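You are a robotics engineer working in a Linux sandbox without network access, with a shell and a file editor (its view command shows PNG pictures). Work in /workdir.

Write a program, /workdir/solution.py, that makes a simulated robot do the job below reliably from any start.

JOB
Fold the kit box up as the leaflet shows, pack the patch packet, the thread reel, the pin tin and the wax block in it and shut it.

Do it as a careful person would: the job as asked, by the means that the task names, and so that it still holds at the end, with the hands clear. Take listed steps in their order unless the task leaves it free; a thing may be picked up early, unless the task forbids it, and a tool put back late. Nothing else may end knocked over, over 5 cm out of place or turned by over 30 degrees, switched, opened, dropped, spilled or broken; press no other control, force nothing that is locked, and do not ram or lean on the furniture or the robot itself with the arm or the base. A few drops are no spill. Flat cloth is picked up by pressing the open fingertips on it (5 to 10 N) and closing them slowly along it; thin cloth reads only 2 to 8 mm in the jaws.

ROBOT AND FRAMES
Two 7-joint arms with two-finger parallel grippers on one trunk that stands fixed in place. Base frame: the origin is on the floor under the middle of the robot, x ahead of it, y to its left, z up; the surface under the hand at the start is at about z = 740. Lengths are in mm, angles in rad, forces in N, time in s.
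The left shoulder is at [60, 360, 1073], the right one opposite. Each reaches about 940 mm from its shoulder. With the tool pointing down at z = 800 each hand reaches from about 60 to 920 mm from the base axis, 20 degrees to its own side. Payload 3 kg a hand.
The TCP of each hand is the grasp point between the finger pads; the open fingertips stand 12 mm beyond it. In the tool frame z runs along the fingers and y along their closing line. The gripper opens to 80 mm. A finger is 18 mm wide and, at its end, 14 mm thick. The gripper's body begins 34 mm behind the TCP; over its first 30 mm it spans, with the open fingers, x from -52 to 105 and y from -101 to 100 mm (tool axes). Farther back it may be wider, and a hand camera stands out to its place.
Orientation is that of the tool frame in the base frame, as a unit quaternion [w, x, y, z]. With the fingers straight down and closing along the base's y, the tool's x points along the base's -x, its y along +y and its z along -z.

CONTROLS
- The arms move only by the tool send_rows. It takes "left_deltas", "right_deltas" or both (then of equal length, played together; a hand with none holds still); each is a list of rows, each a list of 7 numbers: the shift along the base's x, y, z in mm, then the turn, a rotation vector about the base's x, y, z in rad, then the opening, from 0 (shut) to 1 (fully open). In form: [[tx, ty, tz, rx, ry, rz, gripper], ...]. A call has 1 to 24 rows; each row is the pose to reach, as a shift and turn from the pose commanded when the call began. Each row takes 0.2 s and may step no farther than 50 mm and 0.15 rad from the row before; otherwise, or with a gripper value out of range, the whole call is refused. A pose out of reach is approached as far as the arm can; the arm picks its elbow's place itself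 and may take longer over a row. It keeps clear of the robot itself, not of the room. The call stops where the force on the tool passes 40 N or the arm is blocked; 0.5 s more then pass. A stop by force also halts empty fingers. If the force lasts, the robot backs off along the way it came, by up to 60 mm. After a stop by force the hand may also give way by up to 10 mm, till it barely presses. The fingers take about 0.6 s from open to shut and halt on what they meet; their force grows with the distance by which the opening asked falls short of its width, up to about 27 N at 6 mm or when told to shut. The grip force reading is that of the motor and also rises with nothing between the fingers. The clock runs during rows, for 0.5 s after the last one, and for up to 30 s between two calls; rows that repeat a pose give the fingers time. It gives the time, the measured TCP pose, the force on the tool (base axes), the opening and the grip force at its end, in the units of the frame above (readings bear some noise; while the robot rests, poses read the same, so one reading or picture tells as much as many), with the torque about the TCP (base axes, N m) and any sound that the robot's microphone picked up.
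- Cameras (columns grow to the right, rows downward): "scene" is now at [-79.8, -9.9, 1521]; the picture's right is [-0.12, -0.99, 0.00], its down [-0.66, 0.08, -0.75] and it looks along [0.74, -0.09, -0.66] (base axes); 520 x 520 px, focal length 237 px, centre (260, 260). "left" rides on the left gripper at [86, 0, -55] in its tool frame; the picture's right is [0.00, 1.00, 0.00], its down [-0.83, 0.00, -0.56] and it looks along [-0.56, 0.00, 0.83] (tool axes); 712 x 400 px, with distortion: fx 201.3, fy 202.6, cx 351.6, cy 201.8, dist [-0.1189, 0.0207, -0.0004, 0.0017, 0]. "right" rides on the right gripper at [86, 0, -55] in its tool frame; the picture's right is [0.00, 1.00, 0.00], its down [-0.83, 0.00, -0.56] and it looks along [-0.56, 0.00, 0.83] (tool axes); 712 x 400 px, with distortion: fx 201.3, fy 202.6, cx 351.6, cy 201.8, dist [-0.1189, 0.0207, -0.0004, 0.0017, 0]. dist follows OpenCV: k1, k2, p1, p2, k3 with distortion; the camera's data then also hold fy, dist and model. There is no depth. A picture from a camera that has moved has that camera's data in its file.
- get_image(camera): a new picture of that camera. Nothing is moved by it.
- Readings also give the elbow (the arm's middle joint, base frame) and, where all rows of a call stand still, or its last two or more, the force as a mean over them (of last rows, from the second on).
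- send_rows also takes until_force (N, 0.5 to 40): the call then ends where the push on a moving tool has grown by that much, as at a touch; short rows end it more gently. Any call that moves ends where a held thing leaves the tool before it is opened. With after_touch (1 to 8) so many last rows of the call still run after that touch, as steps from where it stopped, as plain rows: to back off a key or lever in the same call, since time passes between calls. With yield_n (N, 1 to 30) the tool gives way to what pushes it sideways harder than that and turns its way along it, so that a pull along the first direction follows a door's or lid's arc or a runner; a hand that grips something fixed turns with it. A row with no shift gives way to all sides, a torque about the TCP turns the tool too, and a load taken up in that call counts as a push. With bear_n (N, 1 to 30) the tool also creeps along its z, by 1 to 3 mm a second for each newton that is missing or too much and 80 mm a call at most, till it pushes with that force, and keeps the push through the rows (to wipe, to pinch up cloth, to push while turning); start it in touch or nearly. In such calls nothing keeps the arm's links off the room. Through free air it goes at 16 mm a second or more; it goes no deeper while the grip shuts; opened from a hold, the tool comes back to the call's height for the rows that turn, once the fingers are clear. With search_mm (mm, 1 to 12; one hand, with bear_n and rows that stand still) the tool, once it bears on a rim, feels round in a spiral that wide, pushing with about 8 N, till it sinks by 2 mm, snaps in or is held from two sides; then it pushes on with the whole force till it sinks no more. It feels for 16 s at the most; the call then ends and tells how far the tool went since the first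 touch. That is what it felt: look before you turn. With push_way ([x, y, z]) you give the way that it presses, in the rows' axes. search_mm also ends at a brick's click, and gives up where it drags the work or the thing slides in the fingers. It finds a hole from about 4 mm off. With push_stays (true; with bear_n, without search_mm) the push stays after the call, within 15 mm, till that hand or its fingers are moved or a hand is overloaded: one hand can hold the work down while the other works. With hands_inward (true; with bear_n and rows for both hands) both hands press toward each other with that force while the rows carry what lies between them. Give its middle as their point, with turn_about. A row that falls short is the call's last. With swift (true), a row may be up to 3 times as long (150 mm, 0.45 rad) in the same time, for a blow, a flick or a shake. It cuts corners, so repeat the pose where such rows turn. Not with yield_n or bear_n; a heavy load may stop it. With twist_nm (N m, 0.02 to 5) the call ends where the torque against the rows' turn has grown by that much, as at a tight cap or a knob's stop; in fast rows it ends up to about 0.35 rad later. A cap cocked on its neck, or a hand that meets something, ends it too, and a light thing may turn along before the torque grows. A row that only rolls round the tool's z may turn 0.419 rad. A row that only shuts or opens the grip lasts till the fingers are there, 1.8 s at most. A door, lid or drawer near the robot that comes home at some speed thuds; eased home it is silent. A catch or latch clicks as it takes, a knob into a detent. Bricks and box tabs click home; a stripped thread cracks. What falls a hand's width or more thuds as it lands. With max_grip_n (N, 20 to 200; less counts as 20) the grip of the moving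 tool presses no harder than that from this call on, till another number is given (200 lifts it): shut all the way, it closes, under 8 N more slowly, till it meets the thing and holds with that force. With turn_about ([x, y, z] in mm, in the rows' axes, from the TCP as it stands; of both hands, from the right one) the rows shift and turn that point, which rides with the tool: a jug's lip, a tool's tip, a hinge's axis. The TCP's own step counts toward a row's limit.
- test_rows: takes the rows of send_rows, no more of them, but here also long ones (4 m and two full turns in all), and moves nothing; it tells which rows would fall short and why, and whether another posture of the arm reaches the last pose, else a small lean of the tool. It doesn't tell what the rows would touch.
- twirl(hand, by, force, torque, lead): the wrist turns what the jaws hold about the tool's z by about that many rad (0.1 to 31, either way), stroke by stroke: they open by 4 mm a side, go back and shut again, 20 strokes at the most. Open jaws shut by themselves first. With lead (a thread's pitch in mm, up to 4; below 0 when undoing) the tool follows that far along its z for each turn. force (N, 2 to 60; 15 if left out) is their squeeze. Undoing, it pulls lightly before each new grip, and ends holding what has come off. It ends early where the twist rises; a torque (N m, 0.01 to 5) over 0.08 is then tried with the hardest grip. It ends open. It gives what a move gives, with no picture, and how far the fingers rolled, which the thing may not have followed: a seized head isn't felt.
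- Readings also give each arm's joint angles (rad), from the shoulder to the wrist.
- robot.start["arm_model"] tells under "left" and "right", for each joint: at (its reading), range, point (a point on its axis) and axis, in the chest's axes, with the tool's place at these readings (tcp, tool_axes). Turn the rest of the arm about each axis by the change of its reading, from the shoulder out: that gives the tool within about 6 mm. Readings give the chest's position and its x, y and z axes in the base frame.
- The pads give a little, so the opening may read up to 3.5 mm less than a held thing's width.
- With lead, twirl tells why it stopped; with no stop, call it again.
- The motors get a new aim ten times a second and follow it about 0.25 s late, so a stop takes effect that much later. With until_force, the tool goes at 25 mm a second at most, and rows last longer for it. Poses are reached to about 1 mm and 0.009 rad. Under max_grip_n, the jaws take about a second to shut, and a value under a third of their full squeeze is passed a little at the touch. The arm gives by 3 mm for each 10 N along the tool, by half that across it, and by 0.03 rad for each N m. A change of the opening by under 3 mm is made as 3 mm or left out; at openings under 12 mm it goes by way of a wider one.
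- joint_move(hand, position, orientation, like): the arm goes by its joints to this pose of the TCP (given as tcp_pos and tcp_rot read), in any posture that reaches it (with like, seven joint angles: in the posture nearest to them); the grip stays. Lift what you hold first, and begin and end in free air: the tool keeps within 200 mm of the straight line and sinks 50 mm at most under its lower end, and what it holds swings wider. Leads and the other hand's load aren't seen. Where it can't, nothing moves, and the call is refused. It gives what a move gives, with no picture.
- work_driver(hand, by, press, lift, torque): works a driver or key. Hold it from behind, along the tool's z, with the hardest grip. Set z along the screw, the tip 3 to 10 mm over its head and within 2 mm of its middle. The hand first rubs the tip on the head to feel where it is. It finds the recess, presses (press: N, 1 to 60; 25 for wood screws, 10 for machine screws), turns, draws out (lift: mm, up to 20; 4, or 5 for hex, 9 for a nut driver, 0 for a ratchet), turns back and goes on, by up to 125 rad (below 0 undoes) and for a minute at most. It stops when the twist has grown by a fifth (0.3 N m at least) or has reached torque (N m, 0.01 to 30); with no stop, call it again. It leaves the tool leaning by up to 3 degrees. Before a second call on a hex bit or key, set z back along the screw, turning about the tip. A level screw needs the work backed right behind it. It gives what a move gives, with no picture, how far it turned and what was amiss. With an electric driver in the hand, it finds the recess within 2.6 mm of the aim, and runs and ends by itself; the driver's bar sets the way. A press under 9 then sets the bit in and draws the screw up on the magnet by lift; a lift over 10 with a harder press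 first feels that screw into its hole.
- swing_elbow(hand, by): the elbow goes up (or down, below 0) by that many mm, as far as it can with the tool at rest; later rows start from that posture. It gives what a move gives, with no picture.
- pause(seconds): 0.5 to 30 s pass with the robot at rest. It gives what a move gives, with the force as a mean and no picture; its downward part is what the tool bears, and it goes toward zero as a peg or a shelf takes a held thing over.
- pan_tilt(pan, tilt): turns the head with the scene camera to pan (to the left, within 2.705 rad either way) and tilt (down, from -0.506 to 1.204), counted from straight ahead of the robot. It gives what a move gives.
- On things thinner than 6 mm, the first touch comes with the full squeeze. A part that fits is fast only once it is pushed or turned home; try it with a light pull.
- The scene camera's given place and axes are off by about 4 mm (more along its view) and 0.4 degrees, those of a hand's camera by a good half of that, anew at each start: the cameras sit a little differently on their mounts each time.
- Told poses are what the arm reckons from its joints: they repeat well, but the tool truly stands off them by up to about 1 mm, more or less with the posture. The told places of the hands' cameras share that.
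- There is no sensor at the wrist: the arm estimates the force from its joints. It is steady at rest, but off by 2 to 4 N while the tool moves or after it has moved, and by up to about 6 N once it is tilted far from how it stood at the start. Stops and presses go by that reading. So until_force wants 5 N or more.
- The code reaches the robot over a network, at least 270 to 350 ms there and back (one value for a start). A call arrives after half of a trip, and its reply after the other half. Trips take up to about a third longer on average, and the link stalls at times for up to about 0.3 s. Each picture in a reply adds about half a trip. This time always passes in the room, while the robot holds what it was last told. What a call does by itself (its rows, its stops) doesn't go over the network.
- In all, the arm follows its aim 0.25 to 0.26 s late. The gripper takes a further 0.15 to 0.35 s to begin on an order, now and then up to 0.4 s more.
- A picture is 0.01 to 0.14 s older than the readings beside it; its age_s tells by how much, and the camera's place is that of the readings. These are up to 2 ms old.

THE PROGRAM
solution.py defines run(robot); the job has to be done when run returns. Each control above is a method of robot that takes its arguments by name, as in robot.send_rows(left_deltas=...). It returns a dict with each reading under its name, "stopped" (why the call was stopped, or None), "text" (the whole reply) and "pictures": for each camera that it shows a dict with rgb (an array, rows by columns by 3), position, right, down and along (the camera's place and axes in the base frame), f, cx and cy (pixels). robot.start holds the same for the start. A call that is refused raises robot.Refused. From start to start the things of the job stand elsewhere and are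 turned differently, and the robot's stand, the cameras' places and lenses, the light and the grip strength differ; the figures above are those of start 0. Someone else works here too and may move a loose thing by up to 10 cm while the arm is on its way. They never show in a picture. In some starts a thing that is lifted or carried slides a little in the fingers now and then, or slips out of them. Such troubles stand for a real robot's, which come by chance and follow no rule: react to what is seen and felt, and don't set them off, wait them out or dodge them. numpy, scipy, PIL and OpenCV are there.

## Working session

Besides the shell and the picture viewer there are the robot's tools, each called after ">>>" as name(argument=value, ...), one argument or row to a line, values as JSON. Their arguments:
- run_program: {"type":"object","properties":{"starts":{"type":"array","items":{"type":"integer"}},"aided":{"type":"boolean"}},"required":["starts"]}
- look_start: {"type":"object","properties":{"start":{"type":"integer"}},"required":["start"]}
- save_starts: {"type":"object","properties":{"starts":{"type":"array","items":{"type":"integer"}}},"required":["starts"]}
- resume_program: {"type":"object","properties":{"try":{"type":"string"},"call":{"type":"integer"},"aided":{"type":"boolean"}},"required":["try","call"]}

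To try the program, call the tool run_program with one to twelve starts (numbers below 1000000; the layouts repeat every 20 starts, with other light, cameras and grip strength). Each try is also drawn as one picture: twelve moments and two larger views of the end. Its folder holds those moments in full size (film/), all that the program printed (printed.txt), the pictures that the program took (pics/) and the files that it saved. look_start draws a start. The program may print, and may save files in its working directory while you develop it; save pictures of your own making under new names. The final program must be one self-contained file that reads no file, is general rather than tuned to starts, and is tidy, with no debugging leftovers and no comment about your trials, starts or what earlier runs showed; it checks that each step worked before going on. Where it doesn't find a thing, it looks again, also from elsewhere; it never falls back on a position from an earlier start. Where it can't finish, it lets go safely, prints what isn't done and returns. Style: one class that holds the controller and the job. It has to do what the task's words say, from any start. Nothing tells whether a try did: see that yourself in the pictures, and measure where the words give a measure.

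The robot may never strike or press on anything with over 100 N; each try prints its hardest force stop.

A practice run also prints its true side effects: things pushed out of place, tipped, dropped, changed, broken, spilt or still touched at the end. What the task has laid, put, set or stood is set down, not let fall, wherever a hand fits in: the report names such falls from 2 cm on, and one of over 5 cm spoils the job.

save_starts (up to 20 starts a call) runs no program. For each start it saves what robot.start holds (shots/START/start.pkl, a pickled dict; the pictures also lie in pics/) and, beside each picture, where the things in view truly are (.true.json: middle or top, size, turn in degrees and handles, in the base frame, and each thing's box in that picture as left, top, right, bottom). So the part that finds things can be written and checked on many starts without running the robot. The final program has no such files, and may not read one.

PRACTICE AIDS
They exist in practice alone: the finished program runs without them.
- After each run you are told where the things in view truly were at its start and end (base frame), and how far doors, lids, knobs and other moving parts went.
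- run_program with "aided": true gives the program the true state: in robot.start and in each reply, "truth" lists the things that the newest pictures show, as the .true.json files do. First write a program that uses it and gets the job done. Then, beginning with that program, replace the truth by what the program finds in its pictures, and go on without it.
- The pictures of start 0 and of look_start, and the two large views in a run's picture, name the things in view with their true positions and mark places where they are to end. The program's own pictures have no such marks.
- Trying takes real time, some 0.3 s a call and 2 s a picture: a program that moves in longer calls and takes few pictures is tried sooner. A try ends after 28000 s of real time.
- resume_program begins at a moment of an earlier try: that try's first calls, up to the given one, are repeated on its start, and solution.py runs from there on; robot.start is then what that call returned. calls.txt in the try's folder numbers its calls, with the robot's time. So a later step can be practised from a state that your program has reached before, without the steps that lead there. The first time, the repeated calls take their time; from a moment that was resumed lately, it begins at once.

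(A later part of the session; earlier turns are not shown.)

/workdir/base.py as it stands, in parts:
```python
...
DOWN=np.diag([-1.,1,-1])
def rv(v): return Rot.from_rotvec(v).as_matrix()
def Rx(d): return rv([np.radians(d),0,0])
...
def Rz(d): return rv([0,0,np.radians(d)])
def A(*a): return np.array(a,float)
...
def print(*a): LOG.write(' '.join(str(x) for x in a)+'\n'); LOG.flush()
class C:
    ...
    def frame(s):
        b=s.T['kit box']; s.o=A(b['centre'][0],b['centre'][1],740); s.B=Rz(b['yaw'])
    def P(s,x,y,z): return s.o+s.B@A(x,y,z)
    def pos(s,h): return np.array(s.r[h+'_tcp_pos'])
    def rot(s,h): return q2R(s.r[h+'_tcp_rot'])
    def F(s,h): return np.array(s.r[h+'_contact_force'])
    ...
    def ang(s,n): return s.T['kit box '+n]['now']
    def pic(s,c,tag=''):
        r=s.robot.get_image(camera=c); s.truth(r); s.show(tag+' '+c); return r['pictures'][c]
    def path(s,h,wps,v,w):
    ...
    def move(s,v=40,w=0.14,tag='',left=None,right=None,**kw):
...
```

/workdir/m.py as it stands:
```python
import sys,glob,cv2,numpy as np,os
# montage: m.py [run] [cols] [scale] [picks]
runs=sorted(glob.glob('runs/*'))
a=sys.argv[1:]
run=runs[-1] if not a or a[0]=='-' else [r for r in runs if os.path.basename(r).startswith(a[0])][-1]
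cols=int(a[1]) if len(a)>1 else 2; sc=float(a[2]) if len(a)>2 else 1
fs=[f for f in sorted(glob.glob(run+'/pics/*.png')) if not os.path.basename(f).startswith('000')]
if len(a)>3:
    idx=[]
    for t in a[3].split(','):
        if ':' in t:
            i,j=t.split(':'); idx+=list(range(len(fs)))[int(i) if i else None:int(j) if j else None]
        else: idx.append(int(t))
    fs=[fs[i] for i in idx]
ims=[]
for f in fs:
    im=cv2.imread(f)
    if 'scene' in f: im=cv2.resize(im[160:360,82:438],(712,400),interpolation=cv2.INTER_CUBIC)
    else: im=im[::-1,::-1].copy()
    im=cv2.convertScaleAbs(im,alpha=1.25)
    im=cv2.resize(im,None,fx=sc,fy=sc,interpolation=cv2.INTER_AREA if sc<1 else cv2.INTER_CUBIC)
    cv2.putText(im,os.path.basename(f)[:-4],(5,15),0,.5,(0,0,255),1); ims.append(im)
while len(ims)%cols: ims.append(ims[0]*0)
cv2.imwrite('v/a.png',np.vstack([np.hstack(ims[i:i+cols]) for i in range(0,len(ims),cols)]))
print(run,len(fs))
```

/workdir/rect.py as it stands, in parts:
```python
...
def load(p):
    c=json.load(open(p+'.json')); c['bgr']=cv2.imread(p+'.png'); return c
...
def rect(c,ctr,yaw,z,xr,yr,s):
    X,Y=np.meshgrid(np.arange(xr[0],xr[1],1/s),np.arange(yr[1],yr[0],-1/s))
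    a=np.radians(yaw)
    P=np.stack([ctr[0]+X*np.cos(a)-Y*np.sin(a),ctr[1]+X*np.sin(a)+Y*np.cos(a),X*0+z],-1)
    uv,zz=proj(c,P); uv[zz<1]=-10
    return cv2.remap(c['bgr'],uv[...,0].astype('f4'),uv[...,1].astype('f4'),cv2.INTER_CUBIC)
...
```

```bash
cd /workdir; cat > e1.py <<'E'
def run(robot):
    c=C(robot); c.frame()
    for name,R in [('cam%d'%a,Rx(a)@Rz(90)@DOWN) for a in (25,32,40,55)]+[('anti%d'%a,Rx(a)@Rz(-90)@DOWN) for a in (35,45,55,65)]+[('roll%d'%a,Rx(a)@DOWN) for a in (27,35,45,60)]:
        p=A(480,-420,740)
        c.move(right=[(p+A(0,0,130),None,0),(None,R,0)])
        c.move(right=[(p+A(0,0,85),R,0)])
        c.move(right=[(p+A(0,0,5),R,0)],until_force=7,v=4)
        Rm=c.rot('right')
        print('CAL',name,'h',(c.pos('right')-p)[2].round(2),'down in tool',np.round(-Rm[2],3).tolist(),c.F('right'),c.r['right_torque'])
        c.move(right=[(p+A(0,0,100),R,0)])
    RH=Rz(-93)@DOWN
    Y=c.B@A(0,1,0)
    def lean(d): return rv(Y*np.radians(d))
    RH=lean(20)@RH
    Rp=lean(-8)@Rz(-3)@DOWN
    c.move(left=[(c.P(82,-20,60),RH,0)],right=[(c.P(-170,0,120),Rp,0)])
    c.move(left=[(c.P(82,-20,22),RH,0)])
    c.move(left=[(c.P(82,-20,10),RH,0)],v=3,tag='hold')
    L=51.3; n=c.B@A(-1,0,0)
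    def at(X,Z,R=Rp):
        z=R[:,2]; y=R[:,1]*np.sign(R[:,1]@n)
        return (c.P(X,20,Z)+y*14-z*12,R,0)
    Rv=Rz(-3)@DOWN
    def edge(th,intf,dz=.5):
        t=np.radians(th); return at(-(86.5+L*np.cos(t)-intf),dz+L*np.sin(t),Rv)
    c.move(right=[edge(0,-8,30)]); c.pic('right'); c.frame()
    c.move(right=[edge(0,-8,5),edge(0,-6)],v=5)
    c.move(right=[edge(0,3)],v=2,tag='push')
    for tt in ((2,4,8,12,16,20),(25,30),(35,40),(45,50)):
        c.move(right=[edge(t,3,.5-t*.03) for t in tt],tag='lift'); print('   ANG',c.ang('left side'))
    c.pic('right')
    def rel():
        c.move(right=[at(-150,40,Rv)],v=10); print('   ANG rel',c.ang('left side'))
    rel(); robot.pause(seconds=10); c.pic('right')
    for X in (-105,-95,-88,-80,-72,-64):
        a=np.radians(c.ang('left side')); Z=min(30,max(2,L*np.sin(a)-8))
        c.move(right=[at(-150,Z,Rv),at(-135,Z,Rv),at(-115,max(Z,20),Rv),at(X,30,Rv)],v=8,tag='push'); print('   ANG',X,c.ang('left side'))
        rel()
    c.pic('right')
    robot.pause(seconds=30); c.pic('right')
E
cat base.py e1.py > solution.py
```

```text
(no output)
```

>>> run_program(
  starts=[8],
  aided=true,
)

```text
start 8: the program ran to its end; ended at 204 s after 78 calls; force stops 4, the hardest at 40 N; side effects: none; picture: runs/009_start8/film.png
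truly, at the start (base frame, mm): kit box middle [527.0, -164.0, 741.0], turned 87.0 degrees; patch packet middle [744.0, -2.0, 750.0], turned -5.0 degrees; kit box inside top [525.0, -164.0, 743.0], turned 87.0 degrees; thread reel middle [619.0, 37.0, 754.0], turned 60.0 degrees; pin tin middle [532.0, 30.0, 749.0], turned -78.0 degrees; wax block middle [634.0, 106.0, 749.0], turned -67.0 degrees; kit box left side middle [521.0, -276.0, 741.0], turned to -0.0 degrees (shut 90.0, open 0.0); kit box left front ear middle [628.0, -282.0, 741.0], turned to -0.0 degrees (shut 90.0, open 0.0); kit box left back ear middle [414.0, -270.0, 741.0], turned to 0.0 degrees (shut 90.0, open 0.0); kit box front wall middle [634.0, -170.0, 741.0], turned to -0.0 degrees (shut 90.0, open 0.0); kit box wall top middle [663.0, -172.0, 741.0], turned to -0.0 degrees (shut 90.0, open 0.0); kit box inner wall middle [691.0, -174.0, 741.0], turned to -0.0 degrees (shut 90.0, open 0.0); kit box back wall middle [420.0, -158.0, 741.0], turned to -0.0 degrees (shut 90.0, open 0.0); kit box right front ear middle [641.0, -59.0, 741.0], turned to -0.0 degrees (shut 90.0, open 0.0); kit box left lid wing middle [309.0, -254.0, 741.0], turned to 0.0 degrees (shut 90.0, open 0.0); box leaflet middle [873.0, -335.0, 873.0], turned -89.0 degrees
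truly, at the end (base frame, mm): kit box middle [529.0, -130.0, 742.0], turned 87.0 degrees; patch packet middle [744.0, -2.0, 750.0], turned -5.0 degrees; kit box inside top [528.0, -130.0, 743.0], turned 87.0 degrees; thread reel middle [619.0, 37.0, 754.0], turned 60.0 degrees; pin tin middle [534.0, 39.0, 749.0], turned -83.0 degrees; wax block middle [634.0, 106.0, 749.0], turned -67.0 degrees; kit box right side middle [535.0, -18.0, 742.0], turned to 1.0 degrees (shut 90.0, open 0.0); kit box front wall middle [637.0, -136.0, 742.0], turned to 0.3 degrees (shut 90.0, open 0.0); kit box left side middle [524.0, -240.0, 752.0], turned to 23.8 degrees (shut 90.0, open 0.0); kit box right front ear middle [642.0, -24.0, 742.0], turned to 0.1 degrees (shut 90.0, open 0.0); kit box wall top middle [665.0, -137.0, 742.0], turned to -0.0 degrees (shut 90.0, open 0.0); kit box left back ear middle [417.0, -235.0, 752.0], turned to -0.2 degrees (shut 90.0, open 0.0); kit box back wall middle [422.0, -125.0, 741.0], turned to -0.0 degrees (shut 90.0, open 0.0); kit box right back ear middle [428.0, -13.0, 742.0], turned to 0.0 degrees (shut 90.0, open 0.0); kit box inner wall middle [694.0, -138.0, 742.0], turned to -0.0 degrees (shut 90.0, open 0.0); kit box left front ear middle [631.0, -245.0, 752.0], turned to -0.2 degrees (shut 90.0, open 0.0)
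truly, parts that move: kit box left side turns from 90 (shut) to 0 (open) degrees: -0 at the start, -0 to 52.6 on the way, 23.8 at the end; kit box left front ear turns from 90 (shut) to 0 (open) degrees: -0 at the start, -0.2 to -0 on the way, -0.2 at the end; kit box left back ear turns from 90 (shut) to 0 (open) degrees: 0 at the start, -0.2 to 0 on the way, -0.2 at the end; kit box front wall turns from 90 (shut) to 0 (open) degrees: -0 at the start, -0 to 1.1 on the way, 0.3 at the end; kit box wall top turns from 90 (shut) to 0 (open) degrees: -0 at the start, -0 to -0 on the way, -0 at the end; kit box inner wall turns from 90 (shut) to 0 (open) degrees: -0 at the start, -0 to -0 on the way, -0 at the end; kit box back wall turns from 90 (shut) to 0 (open) degrees: -0 at the start, -0 to 2 on the way, -0 at the end; kit box right front ear turns from 90 (shut) to 0 (open) degrees: -0 at the start, -0 to 0.1 on the way, 0.1 at the end
```

```bash
cd /workdir; python3 m.py - 3 0.7; ./L | grep -v "^ t=" | cut -c1-120
```

```text
runs/009_start8 5
CAL cam25 h 15.0 down in tool [0.42, -0.003, 0.908] [ 0.3 -1.8  2.2] [0.13, 0.02, 0.17]
CAL cam32 h 15.2 down in tool [0.531, 0.001, 0.847] [-0.6 -1.2  2.1] [-0.05, -0.01, 0.18]
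CAL cam40 h 23.5 down in tool [0.639, -0.003, 0.77] [ 0.7 -1.2  1.9] [0.0, 0.17, 0.17]
CAL cam55 h 50.7 down in tool [0.821, -0.003, 0.571] [-0.7 -1.7  0.7] [0.09, -0.04, 0.26]
CAL anti35 h 15.3 down in tool [-0.576, 0.003, 0.818] [-0.2 -1.7  2.3] [0.03, -0.05, 0.19]
CAL anti45 h 15.0 down in tool [-0.708, -0.0, 0.706] [ 0.7 -0.3  1.5] [-0.09, 0.04, 0.35]
CAL anti55 h 16.7 down in tool [-0.817, 0.001, 0.576] [ 1.6 -1.2  1.4] [-0.02, 0.14, 0.28]
CAL anti65 h 28.3 down in tool [-0.906, -0.003, 0.423] [ 0.6 -1.1  0.6] [0.2, 0.22, 0.26]
CAL roll27 h 17.6 down in tool [-0.006, -0.453, 0.892] [ 0.5 -0.9  2. ] [-0.13, 0.22, 0.15]
CAL roll35 h 24.8 down in tool [0.006, -0.567, 0.824] [-0.2 -1.   1.2] [0.03, 0.09, 0.1]
CAL roll45 h 41.9 down in tool [-0.002, -0.707, 0.707] [ 0.3 -1.5  0.6] [0.09, 0.1, 0.04]
CAL roll60 h 65.6 down in tool [0.001, -0.866, 0.5] [ 0.4 -1.3  2. ] [0.0, 0.1, 0.31]
hold t=112.4 left box[ 82.1 -20.6  17.4] err[ 0.1 -0.6  7.4] F[ 2.1  5.3 14.9] w=0.0 gf=29.5 stop=
   TRUTH  right box[527.0, -165.0, 741.0] y87.0 t0; right side=0; left side=-0; right front ear=0; left back ear=0; fron
push t=118.4 right box[-150.7   20.5   13.1] err[-1.9  0.5  0.6] F[-9.  -1.3  0.7] w=0.0 gf=0.2 stop=
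lift t=120.5 right box[-148.8   20.5   29.9] err[-3.1  0.5  0.5] F[-10.2  -0.1  -1. ] w=0.0 gf=0.2 stop=
   ANG 2.0
lift t=121.7 right box[-145.7   20.5   37.7] err[-3.7  0.5  0.5] F[-14.    2.5  -1.1] w=0.0 gf=0.0 stop=
   ANG 3.1
lift t=122.9 right box[-142.5   21.    43.8] err[-5.7  1.  -0.5] F[-18.9   2.6   0.6] w=0.0 gf=0.0 stop=
   ANG 7.6
lift t=124.2 right box[-132.    20.5   50.7] err[-1.5  0.5  0.4] F[-9.   2.5  1.3] w=0.0 gf=0.1 stop=
   ANG 43.0
   TRUTH  right box[528.0, -160.0, 742.0] y86.0 t1; right side=1; left side=43; right front ear=0; left back ear=0; fron
   ANG rel 18.3
   TRUTH  right box[528.0, -163.0, 741.0] y86.0 t0; right side=1; left side=18; right front ear=0; left back ear=-0; fro
push t=140.8 right box[-122.3   20.1   44.8] err[-3.3  0.1  2.8] F[-11.6   3.    7.8] w=0.0 gf=0.0 stop=
   ANG -105 52.6
   ANG rel 23.6
push t=145.7 right box[-131.7   19.9   34.4] err[0. 0. 0.] F[-0.2  0.9  0.6] w=0.0 gf=0.0 stop=stopped in row 11 (left h
   ANG -95 23.5
   ANG rel 23.5
push t=151.0 right box[-102.6   19.7   41.8] err[-0.6 -0.3 -0.2] F[-2.3 -0.1  0.9] w=0.0 gf=0.0 stop=
   ANG -88 23.6
   ANG rel 23.6
push t=156.9 right box[-95.1  19.8  42.4] err[-1.1 -0.2  0.4] F[-2.9  0.3 -1.8] w=0.0 gf=0.0 stop=
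   ANG -80 23.7
   ANG rel 23.7
push t=163.2 right box[-86.9  19.7  42.6] err[-0.9 -0.3  0.6] F[-1.3 -0.4 -0.5] w=0.0 gf=0.0 stop=
   ANG -72 23.8
   ANG rel 23.8
push t=169.8 right box[-78.9  20.1  42.5] err[-0.9  0.1  0.5] F[-1.9 -0.3  0.1] w=0.0 gf=0.1 stop=
   ANG -64 23.8
   ANG rel 23.8
   TRUTH  right box[529.0, -130.0, 742.0] y87.0 t0; right side=1; front wall=0; left side=24; right front ear=0; wall to
   TRUTH  right box[529.0, -130.0, 742.0] y87.0 t0; right side=1; front wall=0; left side=24; right front ear=0; wall to
```

```bash
cd /workdir; cat > e1.py <<'E'
def run(robot):
    c=C(robot); c.frame()
    RH=Rz(-93)@DOWN
    Y=c.B@A(0,1,0)
    def lean(d): return rv(Y*np.radians(d))
    Rv=Rz(-3)@DOWN; Rs=Rz(87)@DOWN
    c.move(left=[(c.P(35,0,60),RH,0)],right=[(c.P(-170,0,120),Rv,0)])
    c.move(left=[(c.P(35,0,20),RH,0)])
    c.move(left=[(c.P(35,0,6),RH,0)],v=3,tag='hold')
    L=51.3; n=c.B@A(-1,0,0)
    def edge(th,intf,dz=.5):
        t=np.radians(th); return (c.P(-(86.5+L*np.cos(t)-intf)-14,0,12+dz+L*np.sin(t)),Rv,0)
    c.move(right=[edge(0,-8,30)]); c.pic('right'); c.frame()
    c.move(right=[edge(0,-8,5),edge(0,-6)],v=5)
    c.move(right=[edge(0,3)],v=2,tag='push')
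    def rel(R,Z):
        p=c.B.T@(c.cmd['right'][0]-c.o)
        c.move(right=[(c.P(p[0]-5,0,p[2]),R,0),(c.P(-165,0,Z),R,0)],v=10); print('   ANG rel',c.ang('left side'))
    for tt in ((2,4,8,12,16,20),(25,30),(35,40),(45,50)):
        c.move(right=[edge(t,3,.5) for t in tt],tag='lift'); print('   ANG',c.ang('left side'))
    rel(Rv,55)
    c.move(left=[(c.P(35,0,40),RH,0),(c.P(115,0,22),lean(15)@RH,0)],right=[(c.P(-165,0,60),Rs,0)],v=15)
    c.move(left=[(c.P(112,0,9),lean(15)@RH,0)],v=3,tag='hold')
    def e2(th):
        t=np.radians(th)
        if th<=90: return (c.P(-(86.5+L*np.cos(t)+1.5*np.sin(t)-1)-9,0,12+L*np.sin(t)-7),Rs,0)
        r=44
        return (c.P(-(86.5+r*np.cos(t)+1.5*np.sin(t))-9,0,12+1.5+r*np.sin(t)-1.5*np.cos(t)),Rs,0)
    for top in (70,90,90,110,130,150,170):
        a=c.ang('left side'); p=e2(a)[0]
        c.move(right=[(p+n*25,Rs,0)]+[e2(t) for t in np.linspace(a,top,int((top-a)/6)+2)],v=10,tag='push'); print('   ANG',top,c.ang('left side'))
        c.move(right=[e2(t) for t in np.linspace(top,max(25,top*.4),10)]+[(c.P(-165,0,50),Rs,0)],v=10); print('   ANG rel',c.ang('left side'))
        if top==90: robot.pause(seconds=10); c.pic('right')
    c.pic('right')
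    robot.pause(seconds=30); c.pic('right')
E
cat base.py e1.py > solution.py
```

```text
(no output)
```

>>> run_program(
  starts=[8],
  aided=true,
)

```text
start 8: the program ran to its end; ended at 133 s after 35 calls; force stops 2, the hardest at 47 N; side effects: kit box right side is still touched; kit box left side is still touched; picture: runs/010_start8/film.png
truly, at the start (base frame, mm): kit box middle [527.0, -164.0, 741.0], turned 87.0 degrees; patch packet middle [744.0, -2.0, 750.0], turned -5.0 degrees; kit box inside top [525.0, -164.0, 743.0], turned 87.0 degrees; thread reel middle [619.0, 37.0, 754.0], turned 60.0 degrees; pin tin middle [532.0, 30.0, 749.0], turned -78.0 degrees; wax block middle [634.0, 106.0, 749.0], turned -67.0 degrees; kit box left side middle [521.0, -276.0, 741.0], turned to -0.0 degrees (shut 90.0, open 0.0); kit box left front ear middle [628.0, -282.0, 741.0], turned to -0.0 degrees (shut 90.0, open 0.0); kit box left back ear middle [414.0, -270.0, 741.0], turned to 0.0 degrees (shut 90.0, open 0.0); kit box front wall middle [634.0, -170.0, 741.0], turned to -0.0 degrees (shut 90.0, open 0.0); kit box wall top middle [663.0, -172.0, 741.0], turned to -0.0 degrees (shut 90.0, open 0.0); kit box inner wall middle [691.0, -174.0, 741.0], turned to -0.0 degrees (shut 90.0, open 0.0); kit box back wall middle [420.0, -158.0, 741.0], turned to -0.0 degrees (shut 90.0, open 0.0); kit box right front ear middle [641.0, -59.0, 741.0], turned to -0.0 degrees (shut 90.0, open 0.0); kit box left lid wing middle [309.0, -254.0, 741.0], turned to 0.0 degrees (shut 90.0, open 0.0); box leaflet middle [873.0, -335.0, 873.0], turned -89.0 degrees
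truly, at the end (base frame, mm): kit box middle [530.0, -157.0, 741.0], turned 87.0 degrees; patch packet middle [744.0, -2.0, 750.0], turned -5.0 degrees; kit box inside top [529.0, -157.0, 743.0], turned 87.0 degrees; thread reel middle [619.0, 37.0, 754.0], turned 60.0 degrees; pin tin middle [532.0, 30.0, 749.0], turned -78.0 degrees; wax block middle [634.0, 106.0, 749.0], turned -67.0 degrees; kit box right side middle [536.0, -45.0, 741.0], turned to -0.0 degrees (shut 90.0, open 0.0); kit box left side middle [527.0, -224.0, 758.0], turned to 140.8 degrees (shut 90.0, open 0.0); kit box right front ear middle [643.0, -51.0, 742.0], turned to 0.0 degrees (shut 90.0, open 0.0); kit box left back ear middle [421.0, -222.0, 761.0], turned to -9.9 degrees (shut 90.0, open 0.0); kit box left front ear middle [634.0, -232.0, 761.0], turned to -9.7 degrees (shut 90.0, open 0.0); kit box right back ear middle [429.0, -40.0, 742.0], turned to 0.2 degrees (shut 90.0, open 0.0); kit box front wall middle [637.0, -163.0, 742.0], turned to 0.0 degrees (shut 90.0, open 0.0); kit box back wall middle [423.0, -152.0, 741.0], turned to 0.0 degrees (shut 90.0, open 0.0); kit box wall top middle [666.0, -164.0, 742.0], turned to 0.0 degrees (shut 90.0, open 0.0); kit box inner wall middle [695.0, -165.0, 742.0], turned to -0.0 degrees (shut 90.0, open 0.0)
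truly, parts that move: kit box left side turns from 90 (shut) to 0 (open) degrees: -0 at the start, -0 to 141.3 on the way, 140.8 at the end; kit box left front ear turns from 90 (shut) to 0 (open) degrees: -0 at the start, -9.7 to -0 on the way, -9.7 at the end; kit box left back ear turns from 90 (shut) to 0 (open) degrees: 0 at the start, -9.9 to 0 on the way, -9.9 at the end; kit box front wall turns from 90 (shut) to 0 (open) degrees: -0 at the start, -0 to 0.4 on the way, 0 at the end; kit box wall top turns from 90 (shut) to 0 (open) degrees: -0 at the start, -0 to -0 on the way, 0 at the end; kit box inner wall turns from 90 (shut) to 0 (open) degrees: -0 at the start, -0 to -0 on the way, -0 at the end; kit box back wall turns from 90 (shut) to 0 (open) degrees: -0 at the start, -0 to 1 on the way, 0 at the end; kit box right front ear turns from 90 (shut) to 0 (open) degrees: -0 at the start, -0 to -0 on the way, 0 at the end
```

```bash
cd /workdir; ./L | grep -v "^ t=" | cut -c1-100
```

```text
hold t=6.0 left box[34.3 -0.6 15.4] err[-0.7 -0.6  9.4] F[ 4.7  7.4 19.6] w=0.0 gf=29.5 stop=
   TRUTH  right box[528.0, -165.0, 741.0] y87.0 t0; left side=0; right side=0; back wall=0; front wa
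push t=11.8 right box[-150.8    0.2   13.1] err[-2.   0.2  0.6] F[-6.5  2.2  2.1] w=0.0 gf=26.2 stop
lift t=14.1 right box[-148.4    0.    29.1] err[-2.7  0.  -0.9] F[-6.2  0.8 -3.7] w=0.0 gf=26.0 stop
   ANG 18.4
lift t=15.4 right box[-144.4    0.2   37.9] err[-2.5  0.2 -0.2] F[-8.1 -1.4 -2.1] w=0.0 gf=26.3 stop
   ANG 29.0
lift t=16.6 right box[-139.4    0.2   45.3] err[-2.6  0.2 -0.2] F[-7.3 -1.2 -0.1] w=0.0 gf=25.7 stop
   ANG 39.5
lift t=17.9 right box[-132.6    0.3   52.4] err[-2.1  0.3  0.6] F[-7.1  0.3  0.6] w=0.0 gf=25.9 stop
   ANG 50.4
   ANG rel 21.5
hold t=24.6 left box[113.1  -0.8  17.2] err[ 1.1 -0.8  8.2] F[ 6.5  5.7 18.8] w=0.0 gf=29.5 stop=
push t=28.7 right box[-114.5    0.    53.9] err[-1.   0.   0.7] F[-5.1 -1.3 -0.4] w=0.0 gf=26.8 stop
   ANG 70 71.3
   ANG rel 34.4
push t=36.2 right box[-96.9   0.2  55.9] err[-0.9  0.2 -0.4] F[-6.3 -1.   0.4] w=0.0 gf=26.1 stop=
   ANG 90 89.0
   ANG rel 44.6
   TRUTH  right box[529.0, -166.0, 741.0] y87.0 t0; right side=-0; left side=45; right back ear=0; r
push t=54.6 right box[-96.5   0.1  56.3] err[-0.5  0.1  0. ] F[-5.4 -1.1  1.2] w=0.0 gf=26.6 stop=
   ANG 90 90.6
   ANG rel 47.4
   TRUTH  right box[529.0, -166.0, 741.0] y87.0 t0; right side=-0; left side=47; right back ear=0; r
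push t=73.7 right box[-82.7   0.1  55.7] err[-0.9  0.1  0.3] F[-5.2 -1.8  2.7] w=0.0 gf=26.3 stop=
   ANG 110 111.1
   ANG rel 56.3
push t=81.8 right box[-69.1  -0.4  49. ] err[-0.7 -0.4  0.8] F[-4.5 -0.4  3.1] w=0.0 gf=26.0 stop=
   ANG 130 130.8
   ANG rel 67.3
push t=90.5 right box[-62.5  -0.3  43.2] err[-4.3 -0.3  6.4] F[-14.    5.3  18.7] w=0.0 gf=25.9 stop
   ANG 150 141.3
   ANG rel 76.1
push t=99.7 right box[-60.4  -1.7  42.6] err[0. 0. 0.] F[-2.4 -1.3  6.2] w=0.3 gf=0.1 stop=stopped i
   ANG 170 138.2
   ANG rel 140.8
   TRUTH  right box[530.0, -158.0, 741.0] y87.0 t0; right side=-0; left side=141; right front ear=0;
   TRUTH  right box[530.0, -157.0, 741.0] y87.0 t0; right side=-0; left side=141; right front ear=0;
```

```bash
cd /workdir; cat > e1.py <<'E'
def run(robot):
    c=C(robot); c.pic('right'); c.frame()
    Rs=Rz(87)@DOWN; L=51.3
    c.move(right=[(c.P(-90,0,70),Rs,0),(c.P(-150,0,80),Rs,0)],v=8); c.pic('right'); c.frame()
    # bend back
    for X in (-112,-125,-133):
        a=np.radians(c.ang('left side'))
        c.move(right=[(c.P(-120,0,85),Rs,0),(c.P(-70,0,85),Rs,0),(c.P(-70,0,52),Rs,0)],v=15)
        z={-112:35,-125:20,-133:8}[X]
        c.move(right=[(c.P(-85,0,52),Rs,0),(c.P(X+9,0,12+z),Rs,0)],v=5); print('   ANG back',c.ang('left side'))
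        c.move(right=[(c.P(-85,0,52),Rs,0),(c.P(-70,0,52),Rs,0),(c.P(-70,0,85),Rs,0)],v=8); print('   ANG rel',c.ang('left side'))
E
cat base.py e1.py > solution.py; tail -3 runs/010_start8/calls.txt
cat > tabl.py <<'E'
from rect import *
import pickle
ims=[]
for s in range(20):
    d=pickle.load(open(f'shots/{s}/start.pkl','rb')); c=dict(d['pictures']['scene']); c['bgr']=np.ascontiguousarray(c['rgb'][:,:,::-1])
    sc=0.28
    im=rect(c,(0,0),-90,740,(-600,800),(150,1050),sc)
    for x in range(200,1050,100): cv2.line(im,(0,int((1050-x)*sc)),(400,int((1050-x)*sc)),(0,0,255) if x==500 else (90,90,90),1)
    for y in range(-700,600,100): cv2.line(im,(int((600-y)*sc),0),(int((600-y)*sc),300),(0,0,255) if y==0 else (90,90,90),1)
    cv2.putText(im,str(s),(5,20),0,0.7,(0,0,255),2); ims.append(im)
cv2.imwrite('v/a.png',np.vstack([np.hstack(ims[i*4:i*4+4]) for i in range(5)]))
E
python3 tabl.py
```

```text
33 101.7 s get_image
34 132.6 s pause
35 133.0 s get_image
```

>>> resume_program(
  try="010_start8",
  call=35,
  aided=true,
)

```text
start 8: the program ran to its end; ended at 166 s after 12 calls; force stops 2, the hardest at 47 N; side effects: kit box right side is still touched; picture: runs/011_start8/film.png
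truly, at the start (base frame, mm): kit box middle [527.0, -164.0, 741.0], turned 87.0 degrees; patch packet middle [744.0, -2.0, 750.0], turned -5.0 degrees; kit box inside top [525.0, -164.0, 743.0], turned 87.0 degrees; thread reel middle [619.0, 37.0, 754.0], turned 60.0 degrees; pin tin middle [532.0, 30.0, 749.0], turned -78.0 degrees; wax block middle [634.0, 106.0, 749.0], turned -67.0 degrees; kit box left side middle [521.0, -276.0, 741.0], turned to -0.0 degrees (shut 90.0, open 0.0); kit box left front ear middle [628.0, -282.0, 741.0], turned to -0.0 degrees (shut 90.0, open 0.0); kit box left back ear middle [414.0, -270.0, 741.0], turned to 0.0 degrees (shut 90.0, open 0.0); kit box front wall middle [634.0, -170.0, 741.0], turned to -0.0 degrees (shut 90.0, open 0.0); kit box wall top middle [663.0, -172.0, 741.0], turned to -0.0 degrees (shut 90.0, open 0.0); kit box inner wall middle [691.0, -174.0, 741.0], turned to -0.0 degrees (shut 90.0, open 0.0); kit box back wall middle [420.0, -158.0, 741.0], turned to -0.0 degrees (shut 90.0, open 0.0); kit box right front ear middle [641.0, -59.0, 741.0], turned to -0.0 degrees (shut 90.0, open 0.0); kit box left lid wing middle [309.0, -254.0, 741.0], turned to 0.0 degrees (shut 90.0, open 0.0); box leaflet middle [873.0, -335.0, 873.0], turned -89.0 degrees
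truly, at the end (base frame, mm): kit box middle [530.0, -158.0, 741.0], turned 87.0 degrees; patch packet middle [744.0, -2.0, 750.0], turned -5.0 degrees; kit box inside top [529.0, -158.0, 743.0], turned 87.0 degrees; thread reel middle [619.0, 37.0, 754.0], turned 60.0 degrees; pin tin middle [532.0, 30.0, 749.0], turned -78.0 degrees; wax block middle [634.0, 106.0, 749.0], turned -67.0 degrees; kit box right side middle [536.0, -46.0, 741.0], turned to -0.0 degrees (shut 90.0, open 0.0); kit box left side middle [525.0, -267.0, 754.0], turned to 29.3 degrees (shut 90.0, open 0.0); kit box right front ear middle [643.0, -51.0, 742.0], turned to 0.0 degrees (shut 90.0, open 0.0); kit box right back ear middle [429.0, -41.0, 742.0], turned to 0.2 degrees (shut 90.0, open 0.0); kit box left back ear middle [418.0, -261.0, 754.0], turned to -0.2 degrees (shut 90.0, open 0.0); kit box left front ear middle [632.0, -272.0, 754.0], turned to -0.2 degrees (shut 90.0, open 0.0); kit box back wall middle [423.0, -153.0, 741.0], turned to 0.0 degrees (shut 90.0, open 0.0); kit box front wall middle [638.0, -163.0, 742.0], turned to 0.0 degrees (shut 90.0, open 0.0); kit box wall top middle [666.0, -165.0, 742.0], turned to -0.0 degrees (shut 90.0, open 0.0); kit box inner wall middle [695.0, -166.0, 742.0], turned to -0.0 degrees (shut 90.0, open 0.0)
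truly, parts that move: kit box left side turns from 90 (shut) to 0 (open) degrees: -0 at the start, -0 to 141.3 on the way, 29.3 at the end; kit box left front ear turns from 90 (shut) to 0 (open) degrees: -0 at the start, -9.7 to -0 on the way, -0.2 at the end; kit box left back ear turns from 90 (shut) to 0 (open) degrees: 0 at the start, -9.9 to 0 on the way, -0.2 at the end; kit box front wall turns from 90 (shut) to 0 (open) degrees: -0 at the start, -0 to 0.4 on the way, 0 at the end; kit box wall top turns from 90 (shut) to 0 (open) degrees: -0 at the start, -0 to -0 on the way, -0 at the end; kit box inner wall turns from 90 (shut) to 0 (open) degrees: -0 at the start, -0 to -0 on the way, -0 at the end; kit box back wall turns from 90 (shut) to 0 (open) degrees: -0 at the start, -0 to 1 on the way, 0 at the end; kit box right front ear turns from 90 (shut) to 0 (open) degrees: -0 at the start, -0 to -0 on the way, 0 at the end
```

```bash
cd /workdir; ./L | cut -c1-100
```

```text
   TRUTH  right box[530.0, -157.0, 741.0] y87.0 t0; right side=-0; left side=141; right front ear=0;
 t=137.2 right box[-150.2    0.4   77.2] err[-0.2  0.4 -2.8] F[-0.2  1.   0.5] w=0.0 gf=0.2 stop=
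   TRUTH  right box[530.0, -157.0, 741.0] y87.0 t0; right side=-0; left side=82; right front ear=0; 
 t=140.6 right box[-70.2   1.   49.1] err[-0.2  1.  -2.9] F[-0.1  0.3  1.6] w=0.0 gf=0.0 stop=
 t=142.8 right box[-102.8    1.1   44. ] err[ 0.2  1.1 -3. ] F[ 1.6 -0.1  2.1] w=0.0 gf=0.1 stop=
   ANG back 48.9
 t=145.7 right box[-70.4   0.7  81.8] err[-0.4  0.7 -3.2] F[-0.4  0.8 -0.6] w=0.0 gf=0.1 stop=
   ANG rel 64.8
 t=148.8 right box[-69.7   0.8  48.9] err[ 0.3  0.8 -3.1] F[-0.9 -0.8  1.2] w=0.0 gf=0.1 stop=
 t=151.8 right box[-116.2    0.5   29.5] err[-0.2  0.5 -2.5] F[2.6 0.  1.2] w=0.0 gf=0.0 stop=
   ANG back 20.8
 t=155.1 right box[-70.2   1.2  82.4] err[-0.2  1.2 -2.6] F[-0.2 -0.6 -0.4] w=0.0 gf=0.1 stop=
   ANG rel 47.2
 t=158.2 right box[-70.4   1.2  49.5] err[-0.4  1.2 -2.5] F[-0.4 -0.6  1.1] w=0.0 gf=0.0 stop=
 t=161.8 right box[-124.2    0.8   17.6] err[-0.2  0.8 -2.4] F[2.1 0.7 3.2] w=0.0 gf=0.0 stop=
   ANG back 2.9
 t=165.6 right box[-70.5   0.2  81.8] err[-0.5  0.2 -3.2] F[-0.4  0.5 -1.2] w=0.0 gf=0.1 stop=
   ANG rel 29.3
```

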